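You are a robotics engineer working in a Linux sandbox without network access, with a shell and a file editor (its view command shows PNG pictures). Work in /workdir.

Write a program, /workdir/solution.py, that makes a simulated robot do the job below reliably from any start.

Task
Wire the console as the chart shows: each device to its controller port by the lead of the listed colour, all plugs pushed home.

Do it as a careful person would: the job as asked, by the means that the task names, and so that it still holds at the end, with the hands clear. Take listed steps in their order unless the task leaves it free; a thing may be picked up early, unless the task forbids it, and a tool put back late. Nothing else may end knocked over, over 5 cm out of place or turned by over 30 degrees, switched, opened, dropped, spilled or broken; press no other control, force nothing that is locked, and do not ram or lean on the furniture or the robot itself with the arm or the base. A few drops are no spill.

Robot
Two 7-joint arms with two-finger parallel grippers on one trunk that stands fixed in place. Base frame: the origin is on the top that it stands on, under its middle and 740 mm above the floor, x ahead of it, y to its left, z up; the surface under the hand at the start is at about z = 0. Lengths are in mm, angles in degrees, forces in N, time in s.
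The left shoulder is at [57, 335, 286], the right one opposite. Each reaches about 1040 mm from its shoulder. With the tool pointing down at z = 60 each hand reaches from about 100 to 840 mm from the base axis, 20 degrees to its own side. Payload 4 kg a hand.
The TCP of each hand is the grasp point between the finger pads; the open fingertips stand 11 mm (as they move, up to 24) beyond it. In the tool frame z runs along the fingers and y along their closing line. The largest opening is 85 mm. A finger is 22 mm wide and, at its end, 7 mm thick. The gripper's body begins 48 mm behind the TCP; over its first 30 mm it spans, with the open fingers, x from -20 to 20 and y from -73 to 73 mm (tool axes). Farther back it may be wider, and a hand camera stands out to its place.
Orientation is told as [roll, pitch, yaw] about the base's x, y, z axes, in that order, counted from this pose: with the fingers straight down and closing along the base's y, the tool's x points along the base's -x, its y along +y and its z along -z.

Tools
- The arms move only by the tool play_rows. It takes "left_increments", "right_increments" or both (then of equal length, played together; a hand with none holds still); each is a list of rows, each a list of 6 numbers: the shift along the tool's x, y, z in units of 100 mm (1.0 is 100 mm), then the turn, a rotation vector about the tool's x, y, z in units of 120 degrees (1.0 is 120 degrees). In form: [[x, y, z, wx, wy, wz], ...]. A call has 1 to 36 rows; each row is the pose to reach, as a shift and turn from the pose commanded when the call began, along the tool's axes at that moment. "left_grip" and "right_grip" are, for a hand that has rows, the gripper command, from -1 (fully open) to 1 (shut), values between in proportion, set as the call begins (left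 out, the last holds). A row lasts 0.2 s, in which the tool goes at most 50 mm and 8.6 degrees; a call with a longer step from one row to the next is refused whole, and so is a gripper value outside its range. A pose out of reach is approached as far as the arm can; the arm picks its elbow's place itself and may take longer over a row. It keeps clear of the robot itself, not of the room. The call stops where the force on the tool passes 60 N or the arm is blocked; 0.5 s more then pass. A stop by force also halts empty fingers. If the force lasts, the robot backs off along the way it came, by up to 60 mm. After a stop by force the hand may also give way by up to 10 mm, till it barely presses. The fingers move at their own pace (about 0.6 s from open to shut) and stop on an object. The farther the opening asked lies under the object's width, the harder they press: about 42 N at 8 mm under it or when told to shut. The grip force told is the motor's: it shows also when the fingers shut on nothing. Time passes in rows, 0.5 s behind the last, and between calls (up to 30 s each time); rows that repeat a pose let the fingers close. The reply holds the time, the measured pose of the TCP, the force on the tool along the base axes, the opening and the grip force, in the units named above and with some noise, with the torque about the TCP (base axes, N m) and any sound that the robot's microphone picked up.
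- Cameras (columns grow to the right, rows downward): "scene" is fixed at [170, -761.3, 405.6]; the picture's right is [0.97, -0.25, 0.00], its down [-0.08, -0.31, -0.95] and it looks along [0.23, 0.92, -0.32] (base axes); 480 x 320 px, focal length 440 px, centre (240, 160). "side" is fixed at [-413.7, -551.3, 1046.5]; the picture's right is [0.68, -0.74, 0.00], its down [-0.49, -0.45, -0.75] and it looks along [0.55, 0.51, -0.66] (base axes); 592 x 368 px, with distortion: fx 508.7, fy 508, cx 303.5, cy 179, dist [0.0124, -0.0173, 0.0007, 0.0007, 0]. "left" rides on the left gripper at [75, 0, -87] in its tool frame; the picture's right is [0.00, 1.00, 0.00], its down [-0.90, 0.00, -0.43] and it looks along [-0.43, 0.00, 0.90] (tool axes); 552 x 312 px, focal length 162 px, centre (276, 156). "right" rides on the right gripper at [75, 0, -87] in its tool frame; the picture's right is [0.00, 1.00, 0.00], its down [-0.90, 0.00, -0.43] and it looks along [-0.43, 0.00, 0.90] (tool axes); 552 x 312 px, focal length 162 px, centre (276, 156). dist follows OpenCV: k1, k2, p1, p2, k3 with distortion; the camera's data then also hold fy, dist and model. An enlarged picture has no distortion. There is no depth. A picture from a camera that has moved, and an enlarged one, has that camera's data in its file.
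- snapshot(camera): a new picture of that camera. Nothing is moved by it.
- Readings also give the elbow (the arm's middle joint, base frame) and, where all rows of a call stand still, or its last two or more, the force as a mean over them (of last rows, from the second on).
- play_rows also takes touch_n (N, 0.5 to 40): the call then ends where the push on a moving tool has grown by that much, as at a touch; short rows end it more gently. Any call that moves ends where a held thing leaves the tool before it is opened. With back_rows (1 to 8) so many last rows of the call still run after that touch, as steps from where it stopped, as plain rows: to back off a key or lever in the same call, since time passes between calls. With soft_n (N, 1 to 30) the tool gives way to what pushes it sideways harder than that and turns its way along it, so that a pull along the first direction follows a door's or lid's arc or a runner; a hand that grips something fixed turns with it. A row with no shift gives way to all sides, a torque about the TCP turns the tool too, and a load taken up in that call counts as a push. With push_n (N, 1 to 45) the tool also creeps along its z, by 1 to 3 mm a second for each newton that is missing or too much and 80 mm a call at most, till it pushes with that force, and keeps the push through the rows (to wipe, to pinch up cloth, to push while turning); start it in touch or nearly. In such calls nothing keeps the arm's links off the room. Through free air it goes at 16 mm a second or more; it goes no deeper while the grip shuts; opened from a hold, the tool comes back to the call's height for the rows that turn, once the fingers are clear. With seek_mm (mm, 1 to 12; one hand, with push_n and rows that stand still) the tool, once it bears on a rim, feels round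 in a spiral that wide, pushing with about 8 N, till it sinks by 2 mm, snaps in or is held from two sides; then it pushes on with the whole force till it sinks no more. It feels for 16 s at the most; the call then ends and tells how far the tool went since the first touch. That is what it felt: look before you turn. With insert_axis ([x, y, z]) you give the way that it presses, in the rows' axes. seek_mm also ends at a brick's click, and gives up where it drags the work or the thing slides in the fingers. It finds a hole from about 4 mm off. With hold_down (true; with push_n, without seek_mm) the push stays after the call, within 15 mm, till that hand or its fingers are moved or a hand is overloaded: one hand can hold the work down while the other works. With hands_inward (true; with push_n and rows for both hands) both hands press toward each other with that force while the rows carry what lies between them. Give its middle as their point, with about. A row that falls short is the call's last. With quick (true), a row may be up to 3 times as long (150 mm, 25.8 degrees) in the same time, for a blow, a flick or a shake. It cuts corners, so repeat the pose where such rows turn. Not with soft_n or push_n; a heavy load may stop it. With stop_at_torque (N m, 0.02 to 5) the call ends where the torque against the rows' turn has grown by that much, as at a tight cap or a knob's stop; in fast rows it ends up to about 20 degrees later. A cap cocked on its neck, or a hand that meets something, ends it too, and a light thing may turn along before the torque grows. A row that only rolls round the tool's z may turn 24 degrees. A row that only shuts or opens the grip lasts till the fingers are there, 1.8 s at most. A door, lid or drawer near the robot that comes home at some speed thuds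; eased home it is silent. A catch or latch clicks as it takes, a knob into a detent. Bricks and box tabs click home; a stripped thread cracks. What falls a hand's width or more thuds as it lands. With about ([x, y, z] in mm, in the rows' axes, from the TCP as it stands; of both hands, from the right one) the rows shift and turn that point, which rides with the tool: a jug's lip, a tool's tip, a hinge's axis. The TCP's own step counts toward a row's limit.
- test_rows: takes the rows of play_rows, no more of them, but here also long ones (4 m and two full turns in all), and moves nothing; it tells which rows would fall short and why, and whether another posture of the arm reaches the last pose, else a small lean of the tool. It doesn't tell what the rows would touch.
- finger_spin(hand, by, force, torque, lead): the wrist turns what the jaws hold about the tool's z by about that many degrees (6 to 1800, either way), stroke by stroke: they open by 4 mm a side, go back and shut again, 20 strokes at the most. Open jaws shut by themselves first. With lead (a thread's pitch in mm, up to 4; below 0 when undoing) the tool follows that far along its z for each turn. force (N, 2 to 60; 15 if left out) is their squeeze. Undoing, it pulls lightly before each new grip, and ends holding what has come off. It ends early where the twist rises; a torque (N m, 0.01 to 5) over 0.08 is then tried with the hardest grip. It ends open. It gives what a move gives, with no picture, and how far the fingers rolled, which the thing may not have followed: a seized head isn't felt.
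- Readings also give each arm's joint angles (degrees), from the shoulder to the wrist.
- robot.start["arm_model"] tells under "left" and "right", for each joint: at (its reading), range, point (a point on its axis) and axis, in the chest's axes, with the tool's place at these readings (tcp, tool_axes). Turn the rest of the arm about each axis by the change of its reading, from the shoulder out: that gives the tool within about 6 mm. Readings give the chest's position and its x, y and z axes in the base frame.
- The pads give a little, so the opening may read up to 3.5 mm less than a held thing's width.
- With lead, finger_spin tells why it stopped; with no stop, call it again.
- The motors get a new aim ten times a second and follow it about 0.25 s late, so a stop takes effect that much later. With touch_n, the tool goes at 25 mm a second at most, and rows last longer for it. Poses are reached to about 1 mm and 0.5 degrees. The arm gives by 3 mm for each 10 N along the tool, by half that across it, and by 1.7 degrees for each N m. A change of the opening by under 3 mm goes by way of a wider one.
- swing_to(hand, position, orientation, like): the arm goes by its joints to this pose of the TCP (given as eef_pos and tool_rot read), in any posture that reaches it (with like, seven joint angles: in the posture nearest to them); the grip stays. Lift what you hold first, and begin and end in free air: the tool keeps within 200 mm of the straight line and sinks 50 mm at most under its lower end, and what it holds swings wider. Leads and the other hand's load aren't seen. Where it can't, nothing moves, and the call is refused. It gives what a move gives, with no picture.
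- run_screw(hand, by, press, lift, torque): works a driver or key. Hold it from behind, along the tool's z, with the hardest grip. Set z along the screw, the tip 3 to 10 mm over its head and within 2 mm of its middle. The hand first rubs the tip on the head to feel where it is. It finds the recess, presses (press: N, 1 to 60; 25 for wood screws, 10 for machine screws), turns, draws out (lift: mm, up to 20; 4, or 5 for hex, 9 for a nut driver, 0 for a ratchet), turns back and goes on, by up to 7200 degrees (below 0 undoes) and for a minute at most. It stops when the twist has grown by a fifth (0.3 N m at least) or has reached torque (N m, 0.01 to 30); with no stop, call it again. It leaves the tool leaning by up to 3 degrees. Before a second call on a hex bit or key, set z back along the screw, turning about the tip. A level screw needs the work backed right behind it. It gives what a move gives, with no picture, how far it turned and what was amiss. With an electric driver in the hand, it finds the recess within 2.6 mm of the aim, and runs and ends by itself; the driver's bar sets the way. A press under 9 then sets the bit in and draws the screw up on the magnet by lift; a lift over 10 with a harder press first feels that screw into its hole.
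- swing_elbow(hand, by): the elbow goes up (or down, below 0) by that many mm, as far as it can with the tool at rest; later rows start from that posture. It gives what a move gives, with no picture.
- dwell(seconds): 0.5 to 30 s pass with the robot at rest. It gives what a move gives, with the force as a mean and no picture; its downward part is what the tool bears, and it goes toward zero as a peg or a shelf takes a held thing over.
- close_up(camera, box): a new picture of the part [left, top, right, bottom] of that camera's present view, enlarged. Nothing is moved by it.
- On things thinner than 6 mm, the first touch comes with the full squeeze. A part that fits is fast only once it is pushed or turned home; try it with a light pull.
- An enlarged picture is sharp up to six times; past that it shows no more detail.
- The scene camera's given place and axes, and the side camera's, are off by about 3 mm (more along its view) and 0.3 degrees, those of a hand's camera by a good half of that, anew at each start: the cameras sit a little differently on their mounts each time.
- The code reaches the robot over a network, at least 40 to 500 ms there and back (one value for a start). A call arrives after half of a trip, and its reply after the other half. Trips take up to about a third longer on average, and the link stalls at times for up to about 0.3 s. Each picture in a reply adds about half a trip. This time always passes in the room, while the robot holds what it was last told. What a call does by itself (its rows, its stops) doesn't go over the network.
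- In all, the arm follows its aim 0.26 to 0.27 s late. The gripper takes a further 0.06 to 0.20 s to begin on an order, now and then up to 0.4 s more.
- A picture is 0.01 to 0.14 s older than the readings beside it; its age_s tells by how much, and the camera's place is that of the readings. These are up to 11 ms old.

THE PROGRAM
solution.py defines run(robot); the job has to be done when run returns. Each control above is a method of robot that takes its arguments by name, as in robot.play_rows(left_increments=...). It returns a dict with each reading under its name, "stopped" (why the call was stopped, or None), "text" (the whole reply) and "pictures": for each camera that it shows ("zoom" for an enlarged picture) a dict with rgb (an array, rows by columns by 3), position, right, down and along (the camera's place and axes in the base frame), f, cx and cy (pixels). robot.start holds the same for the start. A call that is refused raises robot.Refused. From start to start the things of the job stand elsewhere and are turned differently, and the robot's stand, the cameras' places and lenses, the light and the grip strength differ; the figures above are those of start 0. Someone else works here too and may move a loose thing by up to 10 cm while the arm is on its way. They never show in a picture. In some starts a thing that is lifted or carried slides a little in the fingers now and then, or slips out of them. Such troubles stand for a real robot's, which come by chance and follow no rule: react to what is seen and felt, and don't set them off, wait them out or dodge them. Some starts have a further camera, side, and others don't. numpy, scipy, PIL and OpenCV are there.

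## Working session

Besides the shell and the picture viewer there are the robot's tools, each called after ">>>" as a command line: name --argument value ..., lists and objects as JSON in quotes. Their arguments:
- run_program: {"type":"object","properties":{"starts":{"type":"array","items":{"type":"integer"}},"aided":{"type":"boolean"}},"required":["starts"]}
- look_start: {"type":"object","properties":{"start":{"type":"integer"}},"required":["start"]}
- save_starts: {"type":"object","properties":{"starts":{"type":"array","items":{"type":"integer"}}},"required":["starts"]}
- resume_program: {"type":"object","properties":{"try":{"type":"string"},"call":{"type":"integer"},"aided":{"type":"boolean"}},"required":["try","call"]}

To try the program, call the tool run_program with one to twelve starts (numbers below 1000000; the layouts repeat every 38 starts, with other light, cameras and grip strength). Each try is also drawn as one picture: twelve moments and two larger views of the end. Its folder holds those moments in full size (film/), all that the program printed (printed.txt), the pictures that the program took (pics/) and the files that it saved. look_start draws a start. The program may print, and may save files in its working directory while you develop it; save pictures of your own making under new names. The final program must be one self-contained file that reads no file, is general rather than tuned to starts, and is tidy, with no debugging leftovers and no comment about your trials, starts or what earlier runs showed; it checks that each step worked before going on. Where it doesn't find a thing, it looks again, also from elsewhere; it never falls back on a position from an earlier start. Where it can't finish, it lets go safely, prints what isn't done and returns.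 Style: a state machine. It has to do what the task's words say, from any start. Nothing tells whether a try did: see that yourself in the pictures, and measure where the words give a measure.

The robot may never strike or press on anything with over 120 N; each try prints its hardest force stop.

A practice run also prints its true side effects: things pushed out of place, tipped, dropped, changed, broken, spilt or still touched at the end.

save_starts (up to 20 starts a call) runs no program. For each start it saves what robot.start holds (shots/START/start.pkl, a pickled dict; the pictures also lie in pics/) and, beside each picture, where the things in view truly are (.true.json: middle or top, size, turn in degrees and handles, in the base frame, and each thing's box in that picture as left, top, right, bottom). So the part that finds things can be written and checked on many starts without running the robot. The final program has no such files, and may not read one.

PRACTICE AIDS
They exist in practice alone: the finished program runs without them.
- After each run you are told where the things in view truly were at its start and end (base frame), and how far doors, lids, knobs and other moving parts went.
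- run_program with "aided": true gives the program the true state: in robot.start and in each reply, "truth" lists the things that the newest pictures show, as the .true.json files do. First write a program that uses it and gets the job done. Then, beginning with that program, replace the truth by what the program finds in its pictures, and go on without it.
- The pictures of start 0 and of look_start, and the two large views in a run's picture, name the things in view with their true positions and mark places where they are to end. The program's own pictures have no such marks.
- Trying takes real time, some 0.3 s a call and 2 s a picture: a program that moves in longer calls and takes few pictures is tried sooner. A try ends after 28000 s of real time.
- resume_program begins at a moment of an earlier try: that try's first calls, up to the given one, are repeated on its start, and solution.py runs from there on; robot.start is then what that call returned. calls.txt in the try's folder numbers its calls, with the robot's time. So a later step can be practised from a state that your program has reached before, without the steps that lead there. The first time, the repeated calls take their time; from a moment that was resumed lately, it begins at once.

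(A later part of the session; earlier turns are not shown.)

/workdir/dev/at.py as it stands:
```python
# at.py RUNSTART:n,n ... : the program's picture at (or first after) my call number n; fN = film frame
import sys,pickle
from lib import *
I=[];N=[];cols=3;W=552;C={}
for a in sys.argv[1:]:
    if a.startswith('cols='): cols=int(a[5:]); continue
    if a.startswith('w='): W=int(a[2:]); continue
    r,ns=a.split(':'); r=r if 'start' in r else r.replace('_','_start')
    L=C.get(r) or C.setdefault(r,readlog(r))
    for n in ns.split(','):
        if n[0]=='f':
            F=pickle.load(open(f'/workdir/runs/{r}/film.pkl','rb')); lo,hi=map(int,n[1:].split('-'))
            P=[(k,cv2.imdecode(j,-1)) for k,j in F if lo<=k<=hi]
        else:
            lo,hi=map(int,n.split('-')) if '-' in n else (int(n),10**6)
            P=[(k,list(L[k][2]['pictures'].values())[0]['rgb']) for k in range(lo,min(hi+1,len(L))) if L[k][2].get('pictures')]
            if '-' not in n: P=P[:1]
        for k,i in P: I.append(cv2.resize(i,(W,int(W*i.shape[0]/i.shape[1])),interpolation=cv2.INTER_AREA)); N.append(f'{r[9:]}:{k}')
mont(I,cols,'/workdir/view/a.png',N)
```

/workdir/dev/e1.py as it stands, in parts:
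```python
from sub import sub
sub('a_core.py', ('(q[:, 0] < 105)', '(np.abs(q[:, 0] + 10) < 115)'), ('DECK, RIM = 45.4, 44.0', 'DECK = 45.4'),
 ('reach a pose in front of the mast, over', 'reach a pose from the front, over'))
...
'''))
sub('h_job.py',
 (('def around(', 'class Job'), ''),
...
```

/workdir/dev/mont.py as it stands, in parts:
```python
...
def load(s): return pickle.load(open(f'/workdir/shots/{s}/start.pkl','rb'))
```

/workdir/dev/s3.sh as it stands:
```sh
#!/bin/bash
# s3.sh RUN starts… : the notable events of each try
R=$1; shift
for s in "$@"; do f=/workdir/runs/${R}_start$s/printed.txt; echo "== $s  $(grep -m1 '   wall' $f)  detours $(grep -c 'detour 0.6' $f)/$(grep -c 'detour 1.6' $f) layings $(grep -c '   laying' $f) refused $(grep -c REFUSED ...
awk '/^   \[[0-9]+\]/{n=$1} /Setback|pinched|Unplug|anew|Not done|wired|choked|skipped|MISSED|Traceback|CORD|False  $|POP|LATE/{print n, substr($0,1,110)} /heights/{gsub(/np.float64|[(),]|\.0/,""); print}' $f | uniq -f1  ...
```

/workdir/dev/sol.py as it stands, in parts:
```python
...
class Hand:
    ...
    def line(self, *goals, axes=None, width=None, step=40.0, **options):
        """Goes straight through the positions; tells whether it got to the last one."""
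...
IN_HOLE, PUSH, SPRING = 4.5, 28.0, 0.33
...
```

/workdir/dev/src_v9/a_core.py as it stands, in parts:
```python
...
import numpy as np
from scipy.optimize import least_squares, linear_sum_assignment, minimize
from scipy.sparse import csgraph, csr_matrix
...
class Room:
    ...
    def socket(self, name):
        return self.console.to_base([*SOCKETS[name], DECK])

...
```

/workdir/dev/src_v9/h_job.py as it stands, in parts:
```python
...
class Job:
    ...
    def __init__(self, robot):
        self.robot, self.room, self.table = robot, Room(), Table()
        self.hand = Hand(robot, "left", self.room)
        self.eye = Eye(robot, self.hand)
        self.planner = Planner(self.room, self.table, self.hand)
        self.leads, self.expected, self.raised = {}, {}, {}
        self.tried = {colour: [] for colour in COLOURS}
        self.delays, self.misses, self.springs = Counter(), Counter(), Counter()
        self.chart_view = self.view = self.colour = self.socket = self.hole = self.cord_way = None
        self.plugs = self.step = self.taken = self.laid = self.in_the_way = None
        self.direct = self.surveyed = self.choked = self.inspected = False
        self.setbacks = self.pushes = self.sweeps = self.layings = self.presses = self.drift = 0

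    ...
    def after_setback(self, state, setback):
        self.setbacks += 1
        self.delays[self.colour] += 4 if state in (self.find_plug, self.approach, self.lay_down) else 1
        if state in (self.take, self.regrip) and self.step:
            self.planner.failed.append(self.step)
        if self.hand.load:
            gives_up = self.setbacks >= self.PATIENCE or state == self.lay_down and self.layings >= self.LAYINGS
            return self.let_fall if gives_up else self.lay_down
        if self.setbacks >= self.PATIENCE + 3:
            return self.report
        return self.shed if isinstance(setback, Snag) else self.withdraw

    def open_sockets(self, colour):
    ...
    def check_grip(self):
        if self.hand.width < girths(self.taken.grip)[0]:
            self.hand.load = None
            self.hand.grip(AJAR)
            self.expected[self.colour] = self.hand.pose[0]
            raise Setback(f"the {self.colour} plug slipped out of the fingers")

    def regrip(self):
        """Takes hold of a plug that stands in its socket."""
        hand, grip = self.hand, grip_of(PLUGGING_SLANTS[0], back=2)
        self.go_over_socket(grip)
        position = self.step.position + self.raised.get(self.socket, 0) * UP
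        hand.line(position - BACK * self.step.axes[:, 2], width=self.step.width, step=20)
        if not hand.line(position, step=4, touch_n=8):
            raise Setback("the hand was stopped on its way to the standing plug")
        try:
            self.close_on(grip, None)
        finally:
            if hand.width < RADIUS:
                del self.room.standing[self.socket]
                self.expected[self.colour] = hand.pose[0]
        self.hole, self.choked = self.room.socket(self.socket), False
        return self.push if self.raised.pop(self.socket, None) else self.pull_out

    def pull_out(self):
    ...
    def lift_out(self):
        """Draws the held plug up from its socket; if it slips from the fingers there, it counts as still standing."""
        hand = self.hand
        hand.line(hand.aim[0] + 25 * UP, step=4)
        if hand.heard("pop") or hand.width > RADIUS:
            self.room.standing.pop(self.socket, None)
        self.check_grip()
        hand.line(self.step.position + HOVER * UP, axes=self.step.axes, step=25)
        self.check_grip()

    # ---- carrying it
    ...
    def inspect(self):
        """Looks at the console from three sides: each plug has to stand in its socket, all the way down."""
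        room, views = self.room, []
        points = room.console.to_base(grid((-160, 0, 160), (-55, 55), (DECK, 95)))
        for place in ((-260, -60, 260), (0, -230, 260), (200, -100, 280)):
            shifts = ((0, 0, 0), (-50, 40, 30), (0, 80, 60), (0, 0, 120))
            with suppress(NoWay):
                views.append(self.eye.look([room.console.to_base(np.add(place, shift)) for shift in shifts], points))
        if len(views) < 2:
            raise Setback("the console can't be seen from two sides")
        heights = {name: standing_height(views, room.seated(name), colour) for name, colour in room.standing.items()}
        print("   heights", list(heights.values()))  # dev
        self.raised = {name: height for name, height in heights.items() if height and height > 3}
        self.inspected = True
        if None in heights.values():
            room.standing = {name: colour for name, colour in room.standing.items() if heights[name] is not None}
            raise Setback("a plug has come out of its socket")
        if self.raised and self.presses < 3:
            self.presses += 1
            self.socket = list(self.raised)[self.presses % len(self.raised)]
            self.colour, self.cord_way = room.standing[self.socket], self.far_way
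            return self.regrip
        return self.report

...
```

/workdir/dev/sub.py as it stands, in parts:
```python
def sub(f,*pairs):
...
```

>>> run_program --starts '[41,43,44,46,47,60,51,53]'

```text
start 41: the program ran to its end; ended at 1002 s after 481 calls; force stops 0; side effects: none; picture: runs/021_start41/film.png
truly, at the start (base frame, mm): green lead middle [386.0, 539.0, 3.0]; green plug middle [389.0, 423.0, 7.0], turned -171.0 degrees; green plug middle [423.0, 424.0, 7.0], turned -168.0 degrees; yellow lead middle [216.0, 537.0, 3.0]; yellow plug middle [165.0, 430.0, 6.0], turned 164.0 degrees; yellow plug middle [198.0, 418.0, 6.0], turned 163.0 degrees; blue lead middle [507.0, 562.0, 2.0]; blue plug middle [509.0, 443.0, 7.0], turned -167.0 degrees; blue plug middle [543.0, 448.0, 7.0], turned 3.0 degrees; white lead middle [334.0, 559.0, 3.0]; white plug middle [316.0, 432.0, 7.0], turned -54.0 degrees; white plug middle [350.0, 451.0, 7.0], turned 177.0 degrees; red lead middle [239.0, 577.0, 6.0]; red plug middle [246.0, 458.0, 7.0], turned -176.0 degrees; red plug middle [279.0, 465.0, 6.0], turned -171.0 degrees; wiring chart middle [572.0, 171.0, 133.0], turned -89.0 degrees
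truly, at the end (base frame, mm): green lead middle [234.0, 281.0, 74.0]; green plug middle [340.0, 306.0, 58.0], turned -180.0 degrees; green plug middle [257.0, 290.0, 59.0], turned -148.0 degrees; yellow lead middle [252.0, 230.0, 68.0]; yellow plug middle [332.0, 245.0, 58.0], turned -51.0 degrees; yellow plug middle [248.0, 215.0, 58.0], turned -62.0 degrees; blue lead middle [254.0, 217.0, 85.0]; blue plug middle [324.0, 183.0, 58.0], turned 170.0 degrees; blue plug middle [261.0, 326.0, 58.0], turned -102.0 degrees; white lead middle [257.0, 50.0, 60.0]; white plug middle [316.0, 121.0, 58.0], turned 167.0 degrees; white plug middle [232.0, 97.0, 58.0], turned -146.0 degrees; red lead middle [215.0, 84.0, 89.0]; red plug middle [242.0, 171.0, 58.0], turned 84.0 degrees; red plug middle [308.0, 60.0, 58.0], turned -180.0 degrees; wiring console middle [284.0, 188.0, 32.0], turned -97.0 degrees
                                                                                                                                                                                                                                                                                                                                                                                                                                                                                                                                                                                                                                                                                                                                                                                                                                                                                                                                                                                                                                                                                                                                                                                                                                                                                                                                                                                                                                                                                                                                             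                                                                                                                                                                                                                                                                                                                                                                                                                                                                                                                                                                                                                                                                                                                                                                                                                                                                                                                                                                                                                                           real 1253 s

start 43: the program ran to its end; ended at 897 s after 452 calls; force stops 0; side effects: none; picture: runs/021_start43/film.png
truly, at the start (base frame, mm): green lead middle [456.0, 451.0, 2.0]; green plug middle [432.0, 335.0, 7.0], turned -139.0 degrees; green plug middle [467.0, 333.0, 7.0], turned -8.0 degrees; yellow lead middle [263.0, 433.0, 2.0]; yellow plug middle [220.0, 322.0, 7.0], turned -21.0 degrees; yellow plug middle [254.0, 314.0, 7.0], turned -47.0 degrees; blue lead middle [538.0, 457.0, 2.0]; blue plug middle [562.0, 340.0, 7.0], turned -156.0 degrees; blue plug middle [595.0, 352.0, 7.0], turned 13.0 degrees; white lead middle [386.0, 425.0, 2.0]; white plug middle [365.0, 308.0, 7.0], turned -137.0 degrees; white plug middle [400.0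, 307.0, 7.0], turned -6.0 degrees; red lead middle [344.0, 494.0, 2.0]; red plug middle [312.0, 380.0, 7.0], turned -164.0 degrees; red plug middle [346.0, 375.0, 7.0], turned -10.0 degrees; wiring console middle [343.0, 57.0, 32.0], turned -85.0 degrees
truly, at the end (base frame, mm): green lead middle [271.0, 154.0, 81.0]; green plug middle [371.0, 184.0, 58.0], turned -173.0 degrees; green plug middle [294.0, 149.0, 58.0], turned 179.0 degrees; yellow lead middle [298.0, 138.0, 76.0]; yellow plug middle [377.0, 122.0, 58.0], turned 39.0 degrees; yellow plug middle [301.0, 75.0, 58.0], turned -120.0 degrees; blue lead middle [276.0, 104.0, 77.0]; blue plug middle [383.0, 61.0, 58.0], turned 84.0 degrees; blue plug middle [290.0, 186.0, 58.0], turned -167.0 degrees; white lead middle [353.0, 24.0, 71.0]; white plug middle [312.0, -43.0, 58.0], turned -157.0 degrees; white plug middle [389.0, -1.0, 58.0], turned 22.0 degrees; red lead middle [315.0, -69.0, 75.0]; red plug middle [305.0, 31.0, 58.0], turned 161.0 degrees; red plug middle [394.0, -63.0, 58.0], turned -74.0 degrees; wiring console middle [343.0, 57.0, 32.0], turned -85.0 degrees
                                                                                                                                                                                                                                                                                                                                                                                                                                                                                                                                                                                                                                                                                                                                                                                                                                                                                                                                                                                                                                                                                                                                                                                                                                                                                  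                                                                                                                                                                                                                                                                                                                                                                                                                                                                                                                                                                                                                                                                                                                                                                                                                                                                                                                                                                                                                                                                                                                                                                                                                                                                                                      real 1201 s

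start 44: the program ran to its end; ended at 1075 s after 543 calls; force stops 0; side effects: none; picture: runs/021_start44/film.png
truly, at the start (base frame, mm): green lead middle [449.0, 473.0, 2.0]; green plug middle [437.0, 355.0, 7.0], turned -133.0 degrees; green plug middle [472.0, 356.0, 7.0], turned -1.0 degrees; yellow lead middle [172.0, 493.0, 2.0]; yellow plug middle [178.0, 374.0, 7.0], turned 3.0 degrees; yellow plug middle [213.0, 381.0, 7.0], turned -22.0 degrees; blue lead middle [530.0, 507.0, 2.0]; blue plug middle [527.0, 388.0, 7.0], turned -169.0 degrees; blue plug middle [562.0, 392.0, 7.0], turned 0.0 degrees; white lead middle [385.0, 507.0, 2.0]; white plug middle [368.0, 389.0, 7.0], turned -136.0 degrees; white plug middle [403.0, 390.0, 7.0], turned -4.0 degrees; red lead middle [281.0, 484.0, 2.0]; red plug middle [295.0, 366.0, 7.0], turned -141.0 degrees; red plug middle [329.0, 375.0, 7.0], turned 12.0 degrees; wiring console middle [353.0, 117.0, 32.0], turned -81.0 degrees
truly, at the end (base frame, mm): green lead middle [314.0, 161.0, 83.0]; green plug middle [374.0, 246.0, 58.0], turned -174.0 degrees; green plug middle [299.0, 206.0, 58.0], turned -21.0 degrees; yellow lead middle [386.0, 111.0, 81.0]; yellow plug middle [383.0, 185.0, 58.0], turned 128.0 degrees; yellow plug middle [310.0, 133.0, 58.0], turned -142.0 degrees; blue lead middle [305.0, 208.0, 80.0]; blue plug middle [293.0, 243.0, 58.0], turned -150.0 degrees; blue plug middle [393.0, 123.0, 58.0], turned -53.0 degrees; white lead middle [397.0, -13.0, 65.0]; white plug middle [328.0, 16.0, 58.0], turned -127.0 degrees; white plug middle [402.0, 62.0, 58.0], turned 54.0 degrees; red lead middle [358.0, -17.0, 66.0]; red plug middle [412.0, 1.0, 58.0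], turned -64.0 degrees; red plug middle [317.0, 89.0, 58.0], turned -96.0 degrees; wiring console middle [353.0, 117.0, 32.0], turned -81.0 degrees
                                                                                                                                                                                                                                                                                                                                                                                                                                                                                                                                                                                                                                                                                                                                                                                                                                                                                                                                                                                                                                                                                                                                                                                                                                                                                                                                                                                                                                                                                                                                                                                                                                                                                                                                                                                                                                                                                                                                                                                                                                                                                                                                                                                                                                                                                                                                           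                                                                                                                                                                                                                                             real 1394 s

start 46: the program ran to its end; ended at 1106 s after 504 calls; force stops 0; side effects: none; picture: runs/021_start46/film.png
truly, at the start (base frame, mm): green lead middle [562.0, 214.0, 2.0]; green plug middle [473.0, 135.0, 7.0], turned -124.0 degrees; green plug middle [499.0, 113.0, 7.0], turned -46.0 degrees; yellow lead middle [416.0, 379.0, 2.0]; yellow plug middle [312.0, 320.0, 7.0], turned -60.0 degrees; yellow plug middle [334.0, 292.0, 7.0], turned -86.0 degrees; blue lead middle [652.0, 114.0, 2.0]; blue plug middle [561.0, 37.0, 7.0], turned 142.0 degrees; blue plug middle [586.0, 14.0, 7.0], turned -49.0 degrees; white lead middle [519.0, 247.0, 4.0]; white plug middle [417.0, 184.0, 6.0], turned 128.0 degrees; white plug middle [442.0, 158.0, 6.0], turned 134.0 degrees; red lead middle [501.0, 284.0, 2.0]; red plug middle [389.0, 248.0, 7.0], turned -175.0 degrees; red plug middle [400.0, 221.0, 7.0], turned -60.0 degrees; wiring console middle [266.0, 24.0, 32.0], turned -132.0 degrees
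truly, at the end (base frame, mm): green lead middle [316.0, 116.0, 86.0]; green plug middle [379.0, 89.0, 58.0], turned 37.0 degrees; green plug middle [301.0, 122.0, 58.0], turned 171.0 degrees; yellow lead middle [297.0, 11.0, 68.0]; yellow plug middle [337.0, 43.0, 58.0], turned 72.0 degrees; yellow plug middle [251.0, 67.0, 58.0], turned -145.0 degrees; blue lead middle [258.0, 68.0, 79.0]; blue plug middle [326.0, 150.0, 58.0], turned 162.0 degrees; blue plug middle [296.0, -3.0, 58.0], turned -2.0 degrees; white lead middle [182.0, -97.0, 57.0]; white plug middle [254.0, -49.0, 58.0], turned -142.0 degrees; white plug middle [171.0, -21.0, 58.0], turned -141.0 degrees; red lead middle [216.0, -60.0, 82.0]; red plug middle [212.0, -95.0, 58.0], turned -115.0 degrees; red plug middle [221.0, 34.0, 58.0], turned 66.0 degrees; wiring console middle [266.0, 24.0, 32.0], turned -132.0 degrees
                                                                                                                                                                                                                                                                                                                                                                                                                                                                                                                                                                                                                                                                                                                                                                                                                                                                                                                                                                                                                                                                                                                                                                                                                                                                                                                                                                                                                                                                                                                                                    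                                                                                                                                                                                                                                                                                                                                                                                                                                                                                                                                                                                                                                                                                                                                                                                                                                                                                                                                                                                                                                    real 1341 s

start 47: the program ran to its end; ended at 1137 s after 597 calls; force stops 0; side effects: none; picture: runs/021_start47/film.png
truly, at the start (base frame, mm): green lead middle [398.0, 508.0, 3.0]; green plug middle [390.0, 388.0, 6.0], turned -175.0 degrees; green plug middle [423.0, 394.0, 6.0], turned -173.0 degrees; yellow lead middle [131.0, 522.0, 2.0]; yellow plug middle [147.0, 404.0, 7.0], turned 7.0 degrees; yellow plug middle [180.0, 414.0, 7.0], turned -18.0 degrees; blue lead middle [428.0, 515.0, 5.0]; blue plug middle [474.0, 403.0, 6.0], turned -152.0 degrees; blue plug middle [504.0, 425.0, 6.0], turned -153.0 degrees; white lead middle [339.0, 501.0, 2.0]; white plug middle [323.0, 383.0, 7.0], turned -85.0 degrees; white plug middle [358.0, 383.0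, 7.0], turned -5.0 degrees; red lead middle [264.0, 511.0, 2.0]; red plug middle [242.0, 394.0, 7.0], turned -158.0 degrees; red plug middle [277.0, 392.0, 7.0], turned -6.0 degrees; wiring chart middle [551.0, 58.0, 133.0], turned -84.0 degrees
truly, at the end (base frame, mm): green lead middle [312.0, 176.0, 110.0]; green plug middle [263.0, 218.0, 58.0], turned -111.0 degrees; green plug middle [347.0, 231.0, 58.0], turned 17.0 degrees; yellow lead middle [266.0, 130.0, 87.0]; yellow plug middle [250.0, 146.0, 58.0], turned 60.0 degrees; yellow plug middle [336.0, 169.0, 58.0], turned 61.0 degrees; blue lead middle [283.0, 183.0, 91.0]; blue plug middle [324.0, 108.0, 58.0], turned 125.0 degrees; blue plug middle [270.0, 255.0, 58.0], turned 119.0 degrees; white lead middle [285.0, -25.0, 66.0]; white plug middle [313.0, 48.0, 58.0], turned 12.0 degrees; white plug middle [228.0, 29.0, 58.0], turned -134.0 degrees; red lead middle [217.0, 16.0, 68.0]; red plug middle [301.0, -13.0, 58.0], turned -171.0 degrees; red plug middle [241.0, 101.0, 58.0], turned -122.0 degrees; wiring console middle [285.0, 116.0, 32.0], turned -101.0 degrees
                                                                                                                                                                                                                                                                                                                                                                                                                                                                                                                                                                                                                                                                                                                                                                                                                                                                                                                                                                                                                                                                                                                                                                                                                                                                                       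                                                                                                                                                                                                                                                                                                                                                                                                                                                                                                                                                                                                                                                                                                                                                                                                                                                                                                                                                                                                                                                                                                                                                                                                                                                                                                 real 1442 s

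start 60: the program ran to its end; ended at 1076 s after 490 calls; force stops 0; side effects: none; picture: runs/021_start60/film.png
truly, at the start (base frame, mm): green lead middle [404.0, 453.0, 2.0]; green plug middle [383.0, 335.0, 7.0], turned -138.0 degrees; green plug middle [418.0, 335.0, 7.0], turned -6.0 degrees; yellow lead middle [206.0, 433.0, 6.0]; yellow plug middle [161.0, 330.0, 6.0], turned -26.0 degrees; yellow plug middle [190.0, 314.0, 6.0], turned -5.0 degrees; blue lead middle [515.0, 426.0, 2.0]; blue plug middle [528.0, 307.0, 7.0], turned -162.0 degrees; blue plug middle [561.0, 316.0, 7.0], turned 7.0 degrees; white lead middle [324.0, 468.0, 3.0]; white plug middle [319.0, 360.0, 7.0], turned 166.0 degrees; white plug middle [351.0, 343.0, 7.0], turned 2.0 degrees; red lead middle [284.0, 442.0, 3.0]; red plug middle [248.0, 318.0, 6.0], turned -13.0 degrees; red plug middle [283.0, 334.0, 6.0], turned -18.0 degrees; wiring console middle [298.0, 70.0, 32.0], turned -77.0 degrees
truly, at the end (base frame, mm): green lead middle [262.0, 126.0, 82.0]; green plug middle [309.0, 200.0, 58.0], turned -171.0 degrees; green plug middle [237.0, 155.0, 58.0], turned -154.0 degrees; yellow lead middle [314.0, 59.0, 91.0]; yellow plug middle [254.0, 83.0, 58.0], turned 51.0 degrees; yellow plug middle [323.0, 140.0, 58.0], turned 80.0 degrees; blue lead middle [269.0, 133.0, 77.0]; blue plug middle [337.0, 80.0, 58.0], turned 28.0 degrees; blue plug middle [229.0, 191.0, 58.0], turned 177.0 degrees; white lead middle [378.0, -32.0, 66.0]; white plug middle [352.0, 19.0, 58.0], turned 1.0 degrees; white plug middle [282.0, -33.0, 58.0], turned 55.0 degrees; red lead middle [339.0, -32.0, 88.0]; red plug middle [265.0, 39.0, 58.0], turned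 177.0 degrees; red plug middle [366.0, -41.0, 58.0], turned 13.0 degrees; wiring console middle [298.0, 70.0, 32.0], turned -77.0 degrees
                                                                                                                                                                                                                                                                                                                                                                                                                                                                                                                                                                                                                                                                                                                                                                                                                                                                                                                                                                                                                                                                                                                                                                                                                                                                                                                                                                                                                                                                                                                                                                                                                                                                                                                                                                                                                                                                                                                                                                                                                                                                                                                                                                                                                                                                                                                                                     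                                                                                                                                                                                                                                   real 1312 s

start 51: the program ran to its end; ended at 1234 s after 571 calls; force stops 0; side effects: none; picture: runs/021_start51/film.png
truly, at the start (base frame, mm): green lead middle [458.0, 397.0, 2.0]; green plug middle [440.0, 279.0, 7.0], turned -15.0 degrees; green plug middle [474.0, 279.0, 7.0], turned -4.0 degrees; yellow lead middle [217.0, 414.0, 2.0]; yellow plug middle [180.0, 300.0, 7.0], turned -18.0 degrees; yellow plug middle [214.0, 295.0, 7.0], turned -44.0 degrees; blue lead middle [502.0, 369.0, 4.0]; blue plug middle [546.0, 257.0, 7.0], turned -152.0 degrees; blue plug middle [574.0, 275.0, 7.0], turned -147.0 degrees; white lead middle [398.0, 389.0, 2.0]; white plug middle [366.0, 274.0, 7.0], turned -147.0 degrees; white plug middle [400.0, 269.0, 7.0], turned -12.0 degrees; red lead middle [323.0, 428.0, 2.0]; red plug middle [285.0, 315.0, 7.0], turned -166.0 degrees; red plug middle [320.0, 309.0, 7.0], turned -14.0 degrees; wiring console middle [347.0, 8.0, 32.0], turned -102.0 degrees
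truly, at the end (base frame, mm): green lead middle [336.0, 155.0, 76.0]; green plug middle [328.0, 111.0, 58.0], turned 160.0 degrees; green plug middle [412.0, 121.0, 58.0], turned -22.0 degrees; yellow lead middle [323.0, 6.0, 96.0]; yellow plug middle [399.0, 61.0, 58.0], turned -168.0 degrees; yellow plug middle [313.0, 38.0, 58.0], turned -160.0 degrees; blue lead middle [394.0, 86.0, 68.0]; blue plug middle [386.0, 0.0, 58.0], turned -160.0 degrees; blue plug middle [335.0, 147.0, 58.0], turned 114.0 degrees; white lead middle [339.0, -141.0, 66.0]; white plug middle [374.0, -61.0, 58.0], turned -112.0 degrees; white plug middle [288.0, -78.0, 58.0], turned -73.0 degrees; red lead middle [303.0, -122.0, 71.0]; red plug middle [361.0, -121.0, 58.0], turned -82.0 degrees; red plug middle [303.0, -6.0, 58.0], turned -95.0 degrees; wiring console middle [347.0, 8.0, 32.0], turned -102.0 degrees
truly, parts that move: door lever turns from 0 (shut) to 40 (open) degrees: -0 at the start, -0 to -0 on the way, -0 at the end
                                                                                                                                                                                                                                                                                                                                                                                                                                                                                                                                                                                                                                                                                                                                                                                                                                                                                                                                                                                                                                                                                                                                                                                                                                                                                                                                                                                                              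                                                                                                                                                                                                                                                                                                                                                                                                                                                                                                                                                                                                                                                                                                                                                                                                                                                                                                                                                                                                                                                                                                                                                                          real 1572 s

start 53: the program ran to its end; ended at 883 s after 455 calls; force stops 0; side effects: none; picture: runs/021_start53/film.png
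truly, at the start (base frame, mm): green lead middle [563.0, 201.0, 2.0]; green plug middle [470.0, 127.0, 7.0], turned -179.0 degrees; green plug middle [495.0, 103.0, 7.0], turned -47.0 degrees; yellow lead middle [410.0, 349.0, 2.0]; yellow plug middle [310.0, 284.0, 7.0], turned -57.0 degrees; yellow plug middle [333.0, 258.0, 7.0], turned -82.0 degrees; blue lead middle [642.0, 135.0, 2.0]; blue plug middle [557.0, 52.0, 7.0], turned 146.0 degrees; blue plug middle [584.0, 31.0, 7.0], turned -44.0 degrees; white lead middle [533.0, 265.0, 2.0]; white plug middle [436.0, 196.0, 7.0], turned 178.0 degrees; white plug middle [460.0, 170.0, 7.0], turned -51.0 degrees; red lead middle [497.0, 320.0, 2.0]; red plug middle [394.0, 260.0, 7.0], turned 153.0 degrees; red plug middle [416.0, 233.0, 7.0], turned -55.0 degrees; wiring chart middle [400.0, -196.0, 133.0], turned -137.0 degrees
truly, at the end (base frame, mm): green lead middle [289.0, 135.0, 82.0]; green plug middle [294.0, 118.0, 58.0], turned 18.0 degrees; green plug middle [372.0, 85.0, 58.0], turned 30.0 degrees; yellow lead middle [297.0, 37.0, 70.0]; yellow plug middle [331.0, 39.0, 58.0], turned 71.0 degrees; yellow plug middle [245.0, 63.0, 58.0], turned -166.0 degrees; blue lead middle [252.0, 95.0, 77.0]; blue plug middle [290.0, -7.0, 58.0], turned 40.0 degrees; blue plug middle [319.0, 146.0, 58.0], turned -143.0 degrees; white lead middle [163.0, -90.0, 55.0]; white plug middle [248.0, -53.0, 58.0], turned 138.0 degrees; white plug middle [166.0, -25.0, 58.0], turned -149.0 degrees; red lead middle [149.0, -39.0, 69.0]; red plug middle [207.0, -99.0, 58.0], turned -121.0 degrees; red plug middle [215.0, 30.0, 58.0], turned -57.0 degrees; wiring console middle [260.0, 20.0, 32.0], turned -132.0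 degrees
                                                                                                                                                                                                                                                                                                                                                                                                                                                                                                                                                                                                                                                                                                                                                                                                                                                                                                                                                                                                                                                                                                                                                                                                                                                                                                                                                                                                                                                                                                                                                                                                                                                                                                                                                                                                                                                                                                                                                                                                                                                                                                                                                                                                                                                                                                                                                                                                                                                                                       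                                                                                                 real 1186 s
```

```bash
cd /workdir/dev; ./s3.sh 021 41 43 44 46 47 60 51 53 2>&1 | head -120; timeout 500 python3 t_gap.py 021 2>&1 | tail -30; cat ../runs/021_start*/printed.txt | grep -E "^   depth.*True" | awk '{print $6}' | sort -n | uniq -c | tr '\n' ';'; echo; grep -B3 -A1 "depth" ../runs/021_start41/printed.txt | tail -6 | cut -c1-150
```

```text
== 41     wall 86 [ -1. 213.] -90  detours 5/1 layings 3 refused 3 leant 0 thuds 0
      1 [167] Taking yellow at [-376.   -9.] slant 90 cost 416 False CORD
      1    heights [1 2 -1 -1 -1 0 -1 0 -1 3]
      1 [415] The console is wired as the chart shows.
== 43     wall 65 [  5. 245.] -90  detours 7/3 layings 0 refused 13 leant 0 thuds 0
      1    heights [1 2 -1 0 -2 0 -2 -1 -1 0]
      1 [393] The console is wired as the chart shows.
== 44     wall 67 [  2. 233.] -90  detours 9/2 layings 5 refused 13 leant 0 thuds 0
      1 [235] Setback in 'carry': there is no free way for the arm.
      1    heights [2 3 0 1 0 -1 0 -1 -1 0]
      1 [462] The console is wired as the chart shows.
== 46     wall 74 [ -3. 229.] -135  detours 4/1 layings 3 refused 12 leant 0 thuds 0
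      1 [162]    choked
      1 [171] Unplugging the lead, as the hand has no room at the red plug.
      1    heights [-1 1 -1 -1 -1 -1 0 -1 -1 -1]
      1 [439] The console is wired as the chart shows.
== 47     wall 97 [ -7. 237.] -90  detours 7/2 layings 6 refused 51 leant 0 thuds 0
      1 [332] Taking green at [-341.  111.] slant 90 cost 346 False CORD
      1 [351] Taking green at [-444.  -91.] slant 90 cost 382 False CORD
      1 [369] Taking green at [-370.  218.] slant 90 cost 346 False CORD
      1 [486]    skipped [302. 212. 320.]
      1 [489]    skipped [302. 212. 270.]
      1    heights [1 2 1 -1 -1 1 0 -2 0 -1]
      1 [521] The console is wired as the chart shows.
== 60     wall 73 [  1. 205.] -90  detours 6/1 layings 2 refused 17 leant 0 thuds 0
      1    heights [3 2 -1 1 2 -1 -1 0 -2 0]
      1 [430] The console is wired as the chart shows.
== 51     wall 82 [  1. 213.] -90  detours 7/0 layings 1 refused 33 leant 0 thuds 0
      1 [399]    depth 15.3 tips 2.7 spring 0.5 False  
      1 [402]    choked
      1 [405]    depth 20.6 tips 3.3 spring 0.6 False  
      1 [431]    depth 12.8 tips 2.2 spring 0.8 False  
      1 [434]    choked
      1 [437]    depth 21.4 tips 2.2 spring 0.9 False  
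      1 [444] Setback in 'gauge': the hand has no room at START BUTTON.
      1    heights [2 3 0 1 2 -2 -1 -1 0 -2]
      1 [498] The console is wired as the chart shows.
== 53     wall 74 [  2. 217.] -135  detours 8/1 layings 0 refused 18 leant 0 thuds 0
      1    heights [1 1 -2 0 -1 -2 -2 -1 -1 0]
      1 [403] The console is wired as the chart shows.
021_start41  mast 59@412s/43  right 38@130s/27  wall 81@376p/105  chart 46@376p/17  ground 28@259p/7
021_start43  mast 34@390s/48  right 40@272p/31  wall 102@353p/130  chart 52@349p/23  ground 24@281p/12
021_start44  mast 55@459s/33  right 28@461s/32  wall 105@423p/113  chart 59@419p/19  ground 36@67p/3
021_start46  mast 25@78s/22  right 21@73p/34  wall 128@317p/108  chart 80@429p/58  ground 27@220p/6
021_start47  mast 41@123s/53  right 46@53s/28  wall 85@361s/70  chart 43@302p/15  ground 20@61p/11
021_start51  mast 34@39s/25  right 33@134s/21  wall 74@487p/129  chart 52@487p/20  ground 20@197p/12
021_start53  mast 30@69p/25  right 40@136s/22  wall 144@392p/121  chart 101@367s/85  ground 24@305p/11
021_start60  mast 49@427s/45  right 34@159p/20  wall 62@145p/112  chart 41@124s/16  ground 18@311p/6
      2 -0.3;      1 -0.2;      8 -0.1;     25 -0.0;     27 0.0;     16 0.1;      1 0.2;      1 0.3;      1 0.8;
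--
   [401] t=968.6 (7) play_ l [277.2, 286.4, 73.1] F [-1.4, 2.0, 21.7] w 13.0 q [-2, 42, -16, 114, 8, 62, -12] heard: snap
   [402] close_up
   [403] t=971.1 (7) play_ l [276.8, 286.6, 73.6] F [-2.3, 1.2, 1.0] w 13.0 q [-2, 41, -17, 115, 8, 61, -12]
   depth 16.0 tips 1.8 spring 0.2 True  
The green plug is home in IN 2.
```

```bash
cd /workdir/dev; python3 at.py 021_41:393-415 cols=3 w=552; sed -n '/\[394\]/,/\[405\]/p' ../runs/021_start41/printed.txt | cut -c1-170
```

```text
   [394] close_up
   gauge 0.4 [-0.1 -1.1  0.9] 0
   [395] t=959.2 (3) play_ l [276.9, 285.6, 126.7] F [0.1, -1.6, 0.2] w 13.0 q [-3, 34, -18, 114, 6, 69, -12]
   [396] t=961.1 (4) play_ l [277.3, 286.3, 97.1] F [0.1, 0.5, 0.0] w 13.0 q [-3, 38, -18, 114, 7, 64, -12]
   [397] close_up
   over {'yellow': 0.27}
   ring [-1.9  0.5]
   [398] t=962.4 (3) play_ l [276.7, 285.3, 93.3] F [-0.5, 0.1, 0.9] w 13.0 q [-3, 38, -17, 115, 8, 64, -12]
   [399] t=964.0 (4) play_ l [276.8, 285.6, 88.4] F [-0.1, 1.1, 1.1] w 13.0 q [-2, 39, -17, 115, 8, 63, -12] stopped in row 5 (left hand): the force on the tool changed b
   feel 1.0
   [400] t=966.4 (6) play_ l [277.6, 286.0, 84.8] F [-0.9, 2.1, 3.7] w 13.0 q [-2, 40, -17, 115, 8, 63, -12]
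   thrust 6 4.5 [ 0.4 -1. ]
   [401] t=968.6 (7) play_ l [277.2, 286.4, 73.1] F [-1.4, 2.0, 21.7] w 13.0 q [-2, 42, -16, 114, 8, 62, -12] heard: snap
   [402] close_up
   [403] t=971.1 (7) play_ l [276.8, 286.6, 73.6] F [-2.3, 1.2, 1.0] w 13.0 q [-2, 41, -17, 115, 8, 61, -12]
   depth 16.0 tips 1.8 spring 0.2 True  
The green plug is home in IN 2.
   [404] t=972.2 (3) play_ l [277.4, 285.3, 73.5] F [0.2, -0.1, -0.1] w 21.5 q [-2, 41, -17, 115, 8, 61, -13]
   [405] t=973.5 (3) play_ l [302.9, 281.9, 112.5] F [-0.7, -0.5, 0.4] w 21.5 q [-2, 38, -17, 109, 7, 70, -11]
```

View /workdir/view/a.png

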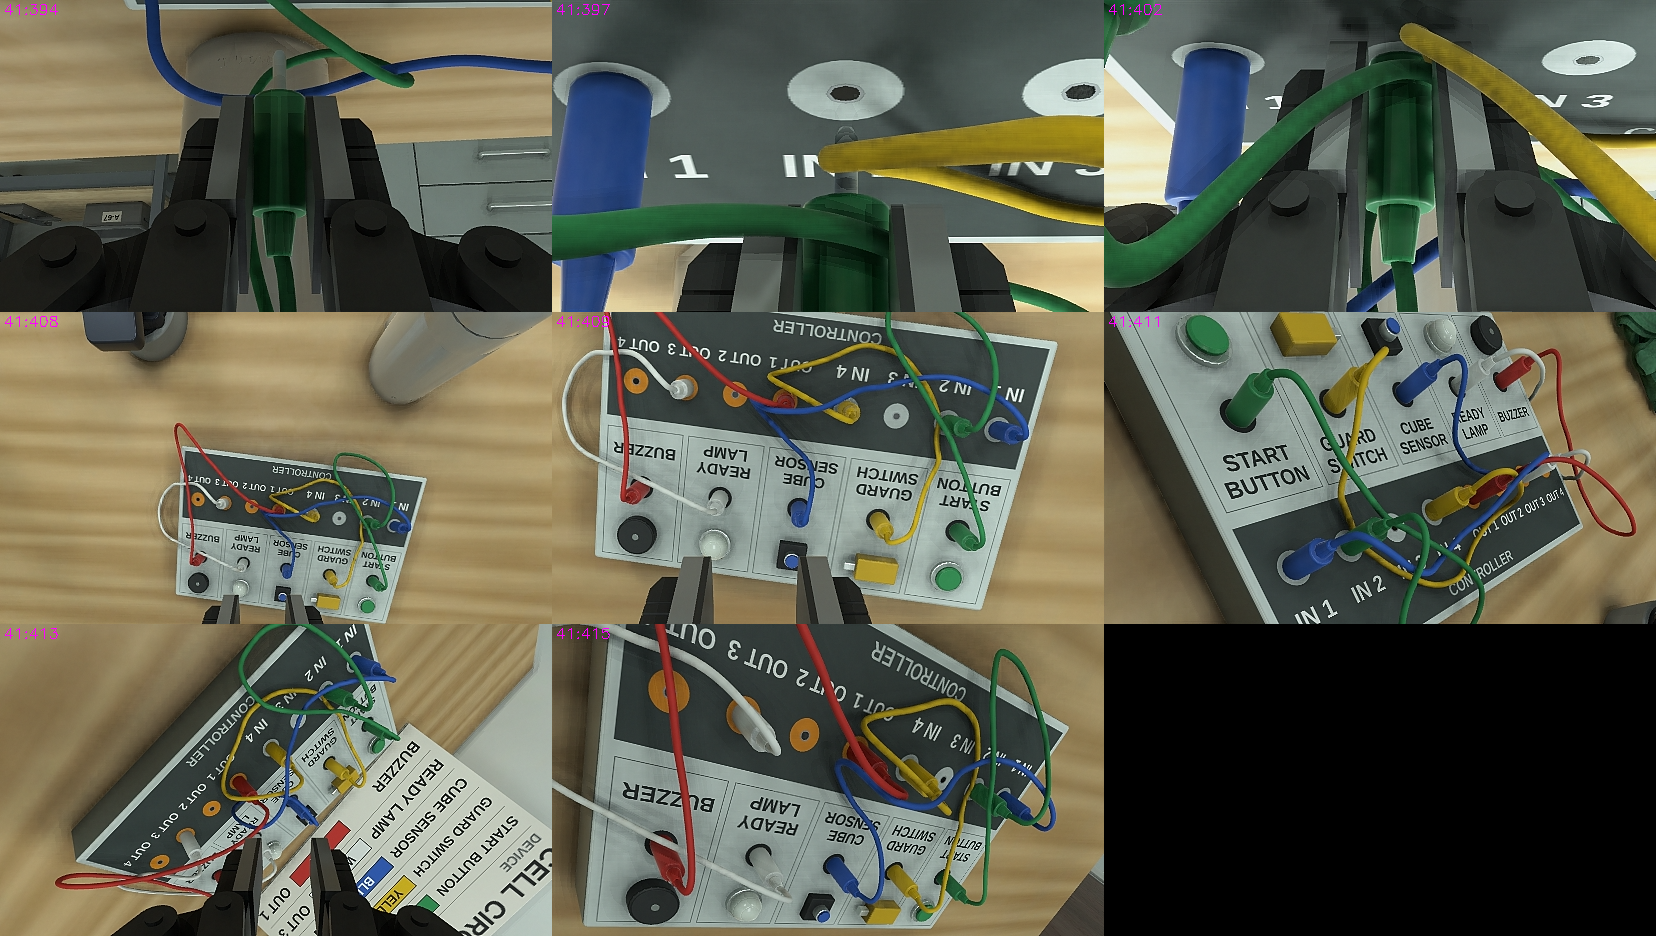

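```bash
cd /workdir/runs; python3 - <<'EOF'
import glob,re,collections
W=collections.Counter();C=collections.Counter()
for f in sorted(glob.glob('01[6-9]_start*/printed.txt')+glob.glob('02*_start*/printed.txt')):
    st={}
    for l in open(f):
        m=re.match(r'The (\w+) plug is home in (.*)\.',l)
        if m: st.pop(m[2],None); st[m[2]]=m[1]
        if l.startswith('   heights'):
            h=[None if x=='None' else float(x) for x in re.findall(r'None|-?\d+\.\d',l)]
            if len(h)!=len(st): print('?',f); continue
            for (n,c),v in zip(st.items(),h):
                (W if c=='white' else C)[v]+=1
                if v is None or v>(3 if c=='white' else 2): print(f,n,c,v)
print(sorted(W.items(),key=str)); print(sorted(C.items(),key=str))
EOF
```

```text
017_start7/printed.txt IN 2 green 3.0
018_start11/printed.txt IN 4 yellow 3.0
019_start20/printed.txt BUZZER red 4.0
019_start20/printed.txt BUZZER red 3.0
021_start41/printed.txt IN 2 green 3.0
[(-1.0, 2), (-2.0, 1), (0.0, 5), (1.0, 24), (2.0, 38), (3.0, 10)]
[(-1.0, 131), (-2.0, 55), (0.0, 108), (1.0, 16), (2.0, 5), (3.0, 4), (4.0, 1)]
```

```bash
cd /workdir/dev; cat > e_tmp.py <<'EOF'
from sub import sub
sub('a_core.py', ("least_squares, linear_sum_assignment, minimize", "least_squares, linear_sum_assignment"))
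sub('h_job.py',
 ("        self.hole, self.choked = self.room.socket(self.socket), False\n        return self.push if self.raised.pop(self.socket, None) else self.pull_out\n",
  "        self.hole = self.room.socket(self.socket)\n        return self.draw_back if self.raised.pop(self.socket, None) else self.pull_out\n"),
 (("        self.raised = {name: height for name", "        self.inspected = True"),
  '''        self.raised = {name: height for name, height in heights.items()
                       if height and height > (3 if room.standing[name] == "white" else 2)}
        if self.replugs < 3:  # dev
            self.raised = {self.hand.dice.choice(list(heights)): 0.01}  # dev
'''),
 (("        if self.raised and self.presses < 3:", "        return self.report\n\n    def shed"),
  '''        if self.raised and self.replugs < 3:
            self.replugs += 1
            self.socket = list(self.raised)[self.replugs % len(self.raised)]
            self.colour, self.cord_way = room.standing[self.socket], self.far_way
            print(f"Plugging {self.socket} anew, as its plug stands too high.")
            return self.regrip
'''),
 ("self.presses = self.drift", "self.replugs = self.drift"),
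)
EOF
python3 e_tmp.py; diff src_v9/h_job.py src/h_job.py; grep -n "self.hole" src/h_job.py | cut -c1-140
```

```text
20c20
<         self.setbacks = self.pushes = self.sweeps = self.layings = self.presses = self.drift = 0
---
>         self.setbacks = self.pushes = self.sweeps = self.layings = self.replugs = self.drift = 0
286,287c286,287
<         self.hole, self.choked = self.room.socket(self.socket), False
<         return self.push if self.raised.pop(self.socket, None) else self.pull_out
---
>         self.hole = self.room.socket(self.socket)
>         return self.draw_back if self.raised.pop(self.socket, None) else self.pull_out
569c569,572
<         self.raised = {name: height for name, height in heights.items() if height and height > 3}
---
>         self.raised = {name: height for name, height in heights.items()
>                        if height and height > (3 if room.standing[name] == "white" else 2)}
>         if self.replugs < 3:  # dev
>             self.raised = {self.hand.dice.choice(list(heights)): 0.01}  # dev
574,576c577,579
<         if self.raised and self.presses < 3:
<             self.presses += 1
<             self.socket = list(self.raised)[self.presses % len(self.raised)]
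---
>         if self.raised and self.replugs < 3:
>             self.replugs += 1
>             self.socket = list(self.raised)[self.replugs % len(self.raised)]
577a581
>             print(f"Plugging {self.socket} anew, as its plug stands too high.")
17:        self.chart_view = self.view = self.colour = self.socket = self.hole = self.cord_way = None
286:        self.hole = self.room.socket(self.socket)
449:        self.hole = view.at_height(ring[self.socket], DECK) if ring else socket
450:        self.in_the_way = cord_over(view, self.hole, [colour for colour in self.leads if not self.open_sockets(colour)])
452:        step.position[:2] = (hand.aim[0] + error + (self.hole - socket) @ sideways * sideways)[:2]
453:        print("   ring", ring and np.round(step.level_axes @ (self.hole - socket), 1))  # dev
454:        sweeps_due = 2 if is_covered(view, self.hole) else 1 if self.pushes or not ring else 0
496:        self.eye.shoot(around(self.hole, 20, (0, 42)))  # dev
526:        hand.load.plug = Plug(self.hole + (FACE + 3) * UP, -UP).to_tool(*hand.pose)
```

```bash
cd /workdir/dev; cat > e_tmp.py <<'EOF'
from sub import sub
sub('h_job.py',
 ("        self.hole = self.room.socket(self.socket)\n        return self.draw_back if", "        return self.draw_back if"),
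 ("""            self.room.standing.pop(self.socket, None)
        self.check_grip()
        hand.line(self.step""", """            self.room.standing.pop(self.socket, None)
        self.check_grip()
        if self.anchor is not None:
            hand.load.anchor = self.anchor
        hand.line(self.step"""),
 ("self.hand.dice.choice(list(heights)): 0.01}", "str(self.hand.dice.choice(list(heights))): 0.01}"),
)
EOF
python3 e_tmp.py; ./build.sh; python3 t_lint.py | head -4; ./build.sh wrap.py
```

```text
unused top set()
Setback []; NoWay []; Snag []; Place []; Plug []; Arm []; Room []; Load []; Hand []; View []; Eye []; Table []; Step []; Planner []; Job []; 
unused attrs set()
undefined top kind
```

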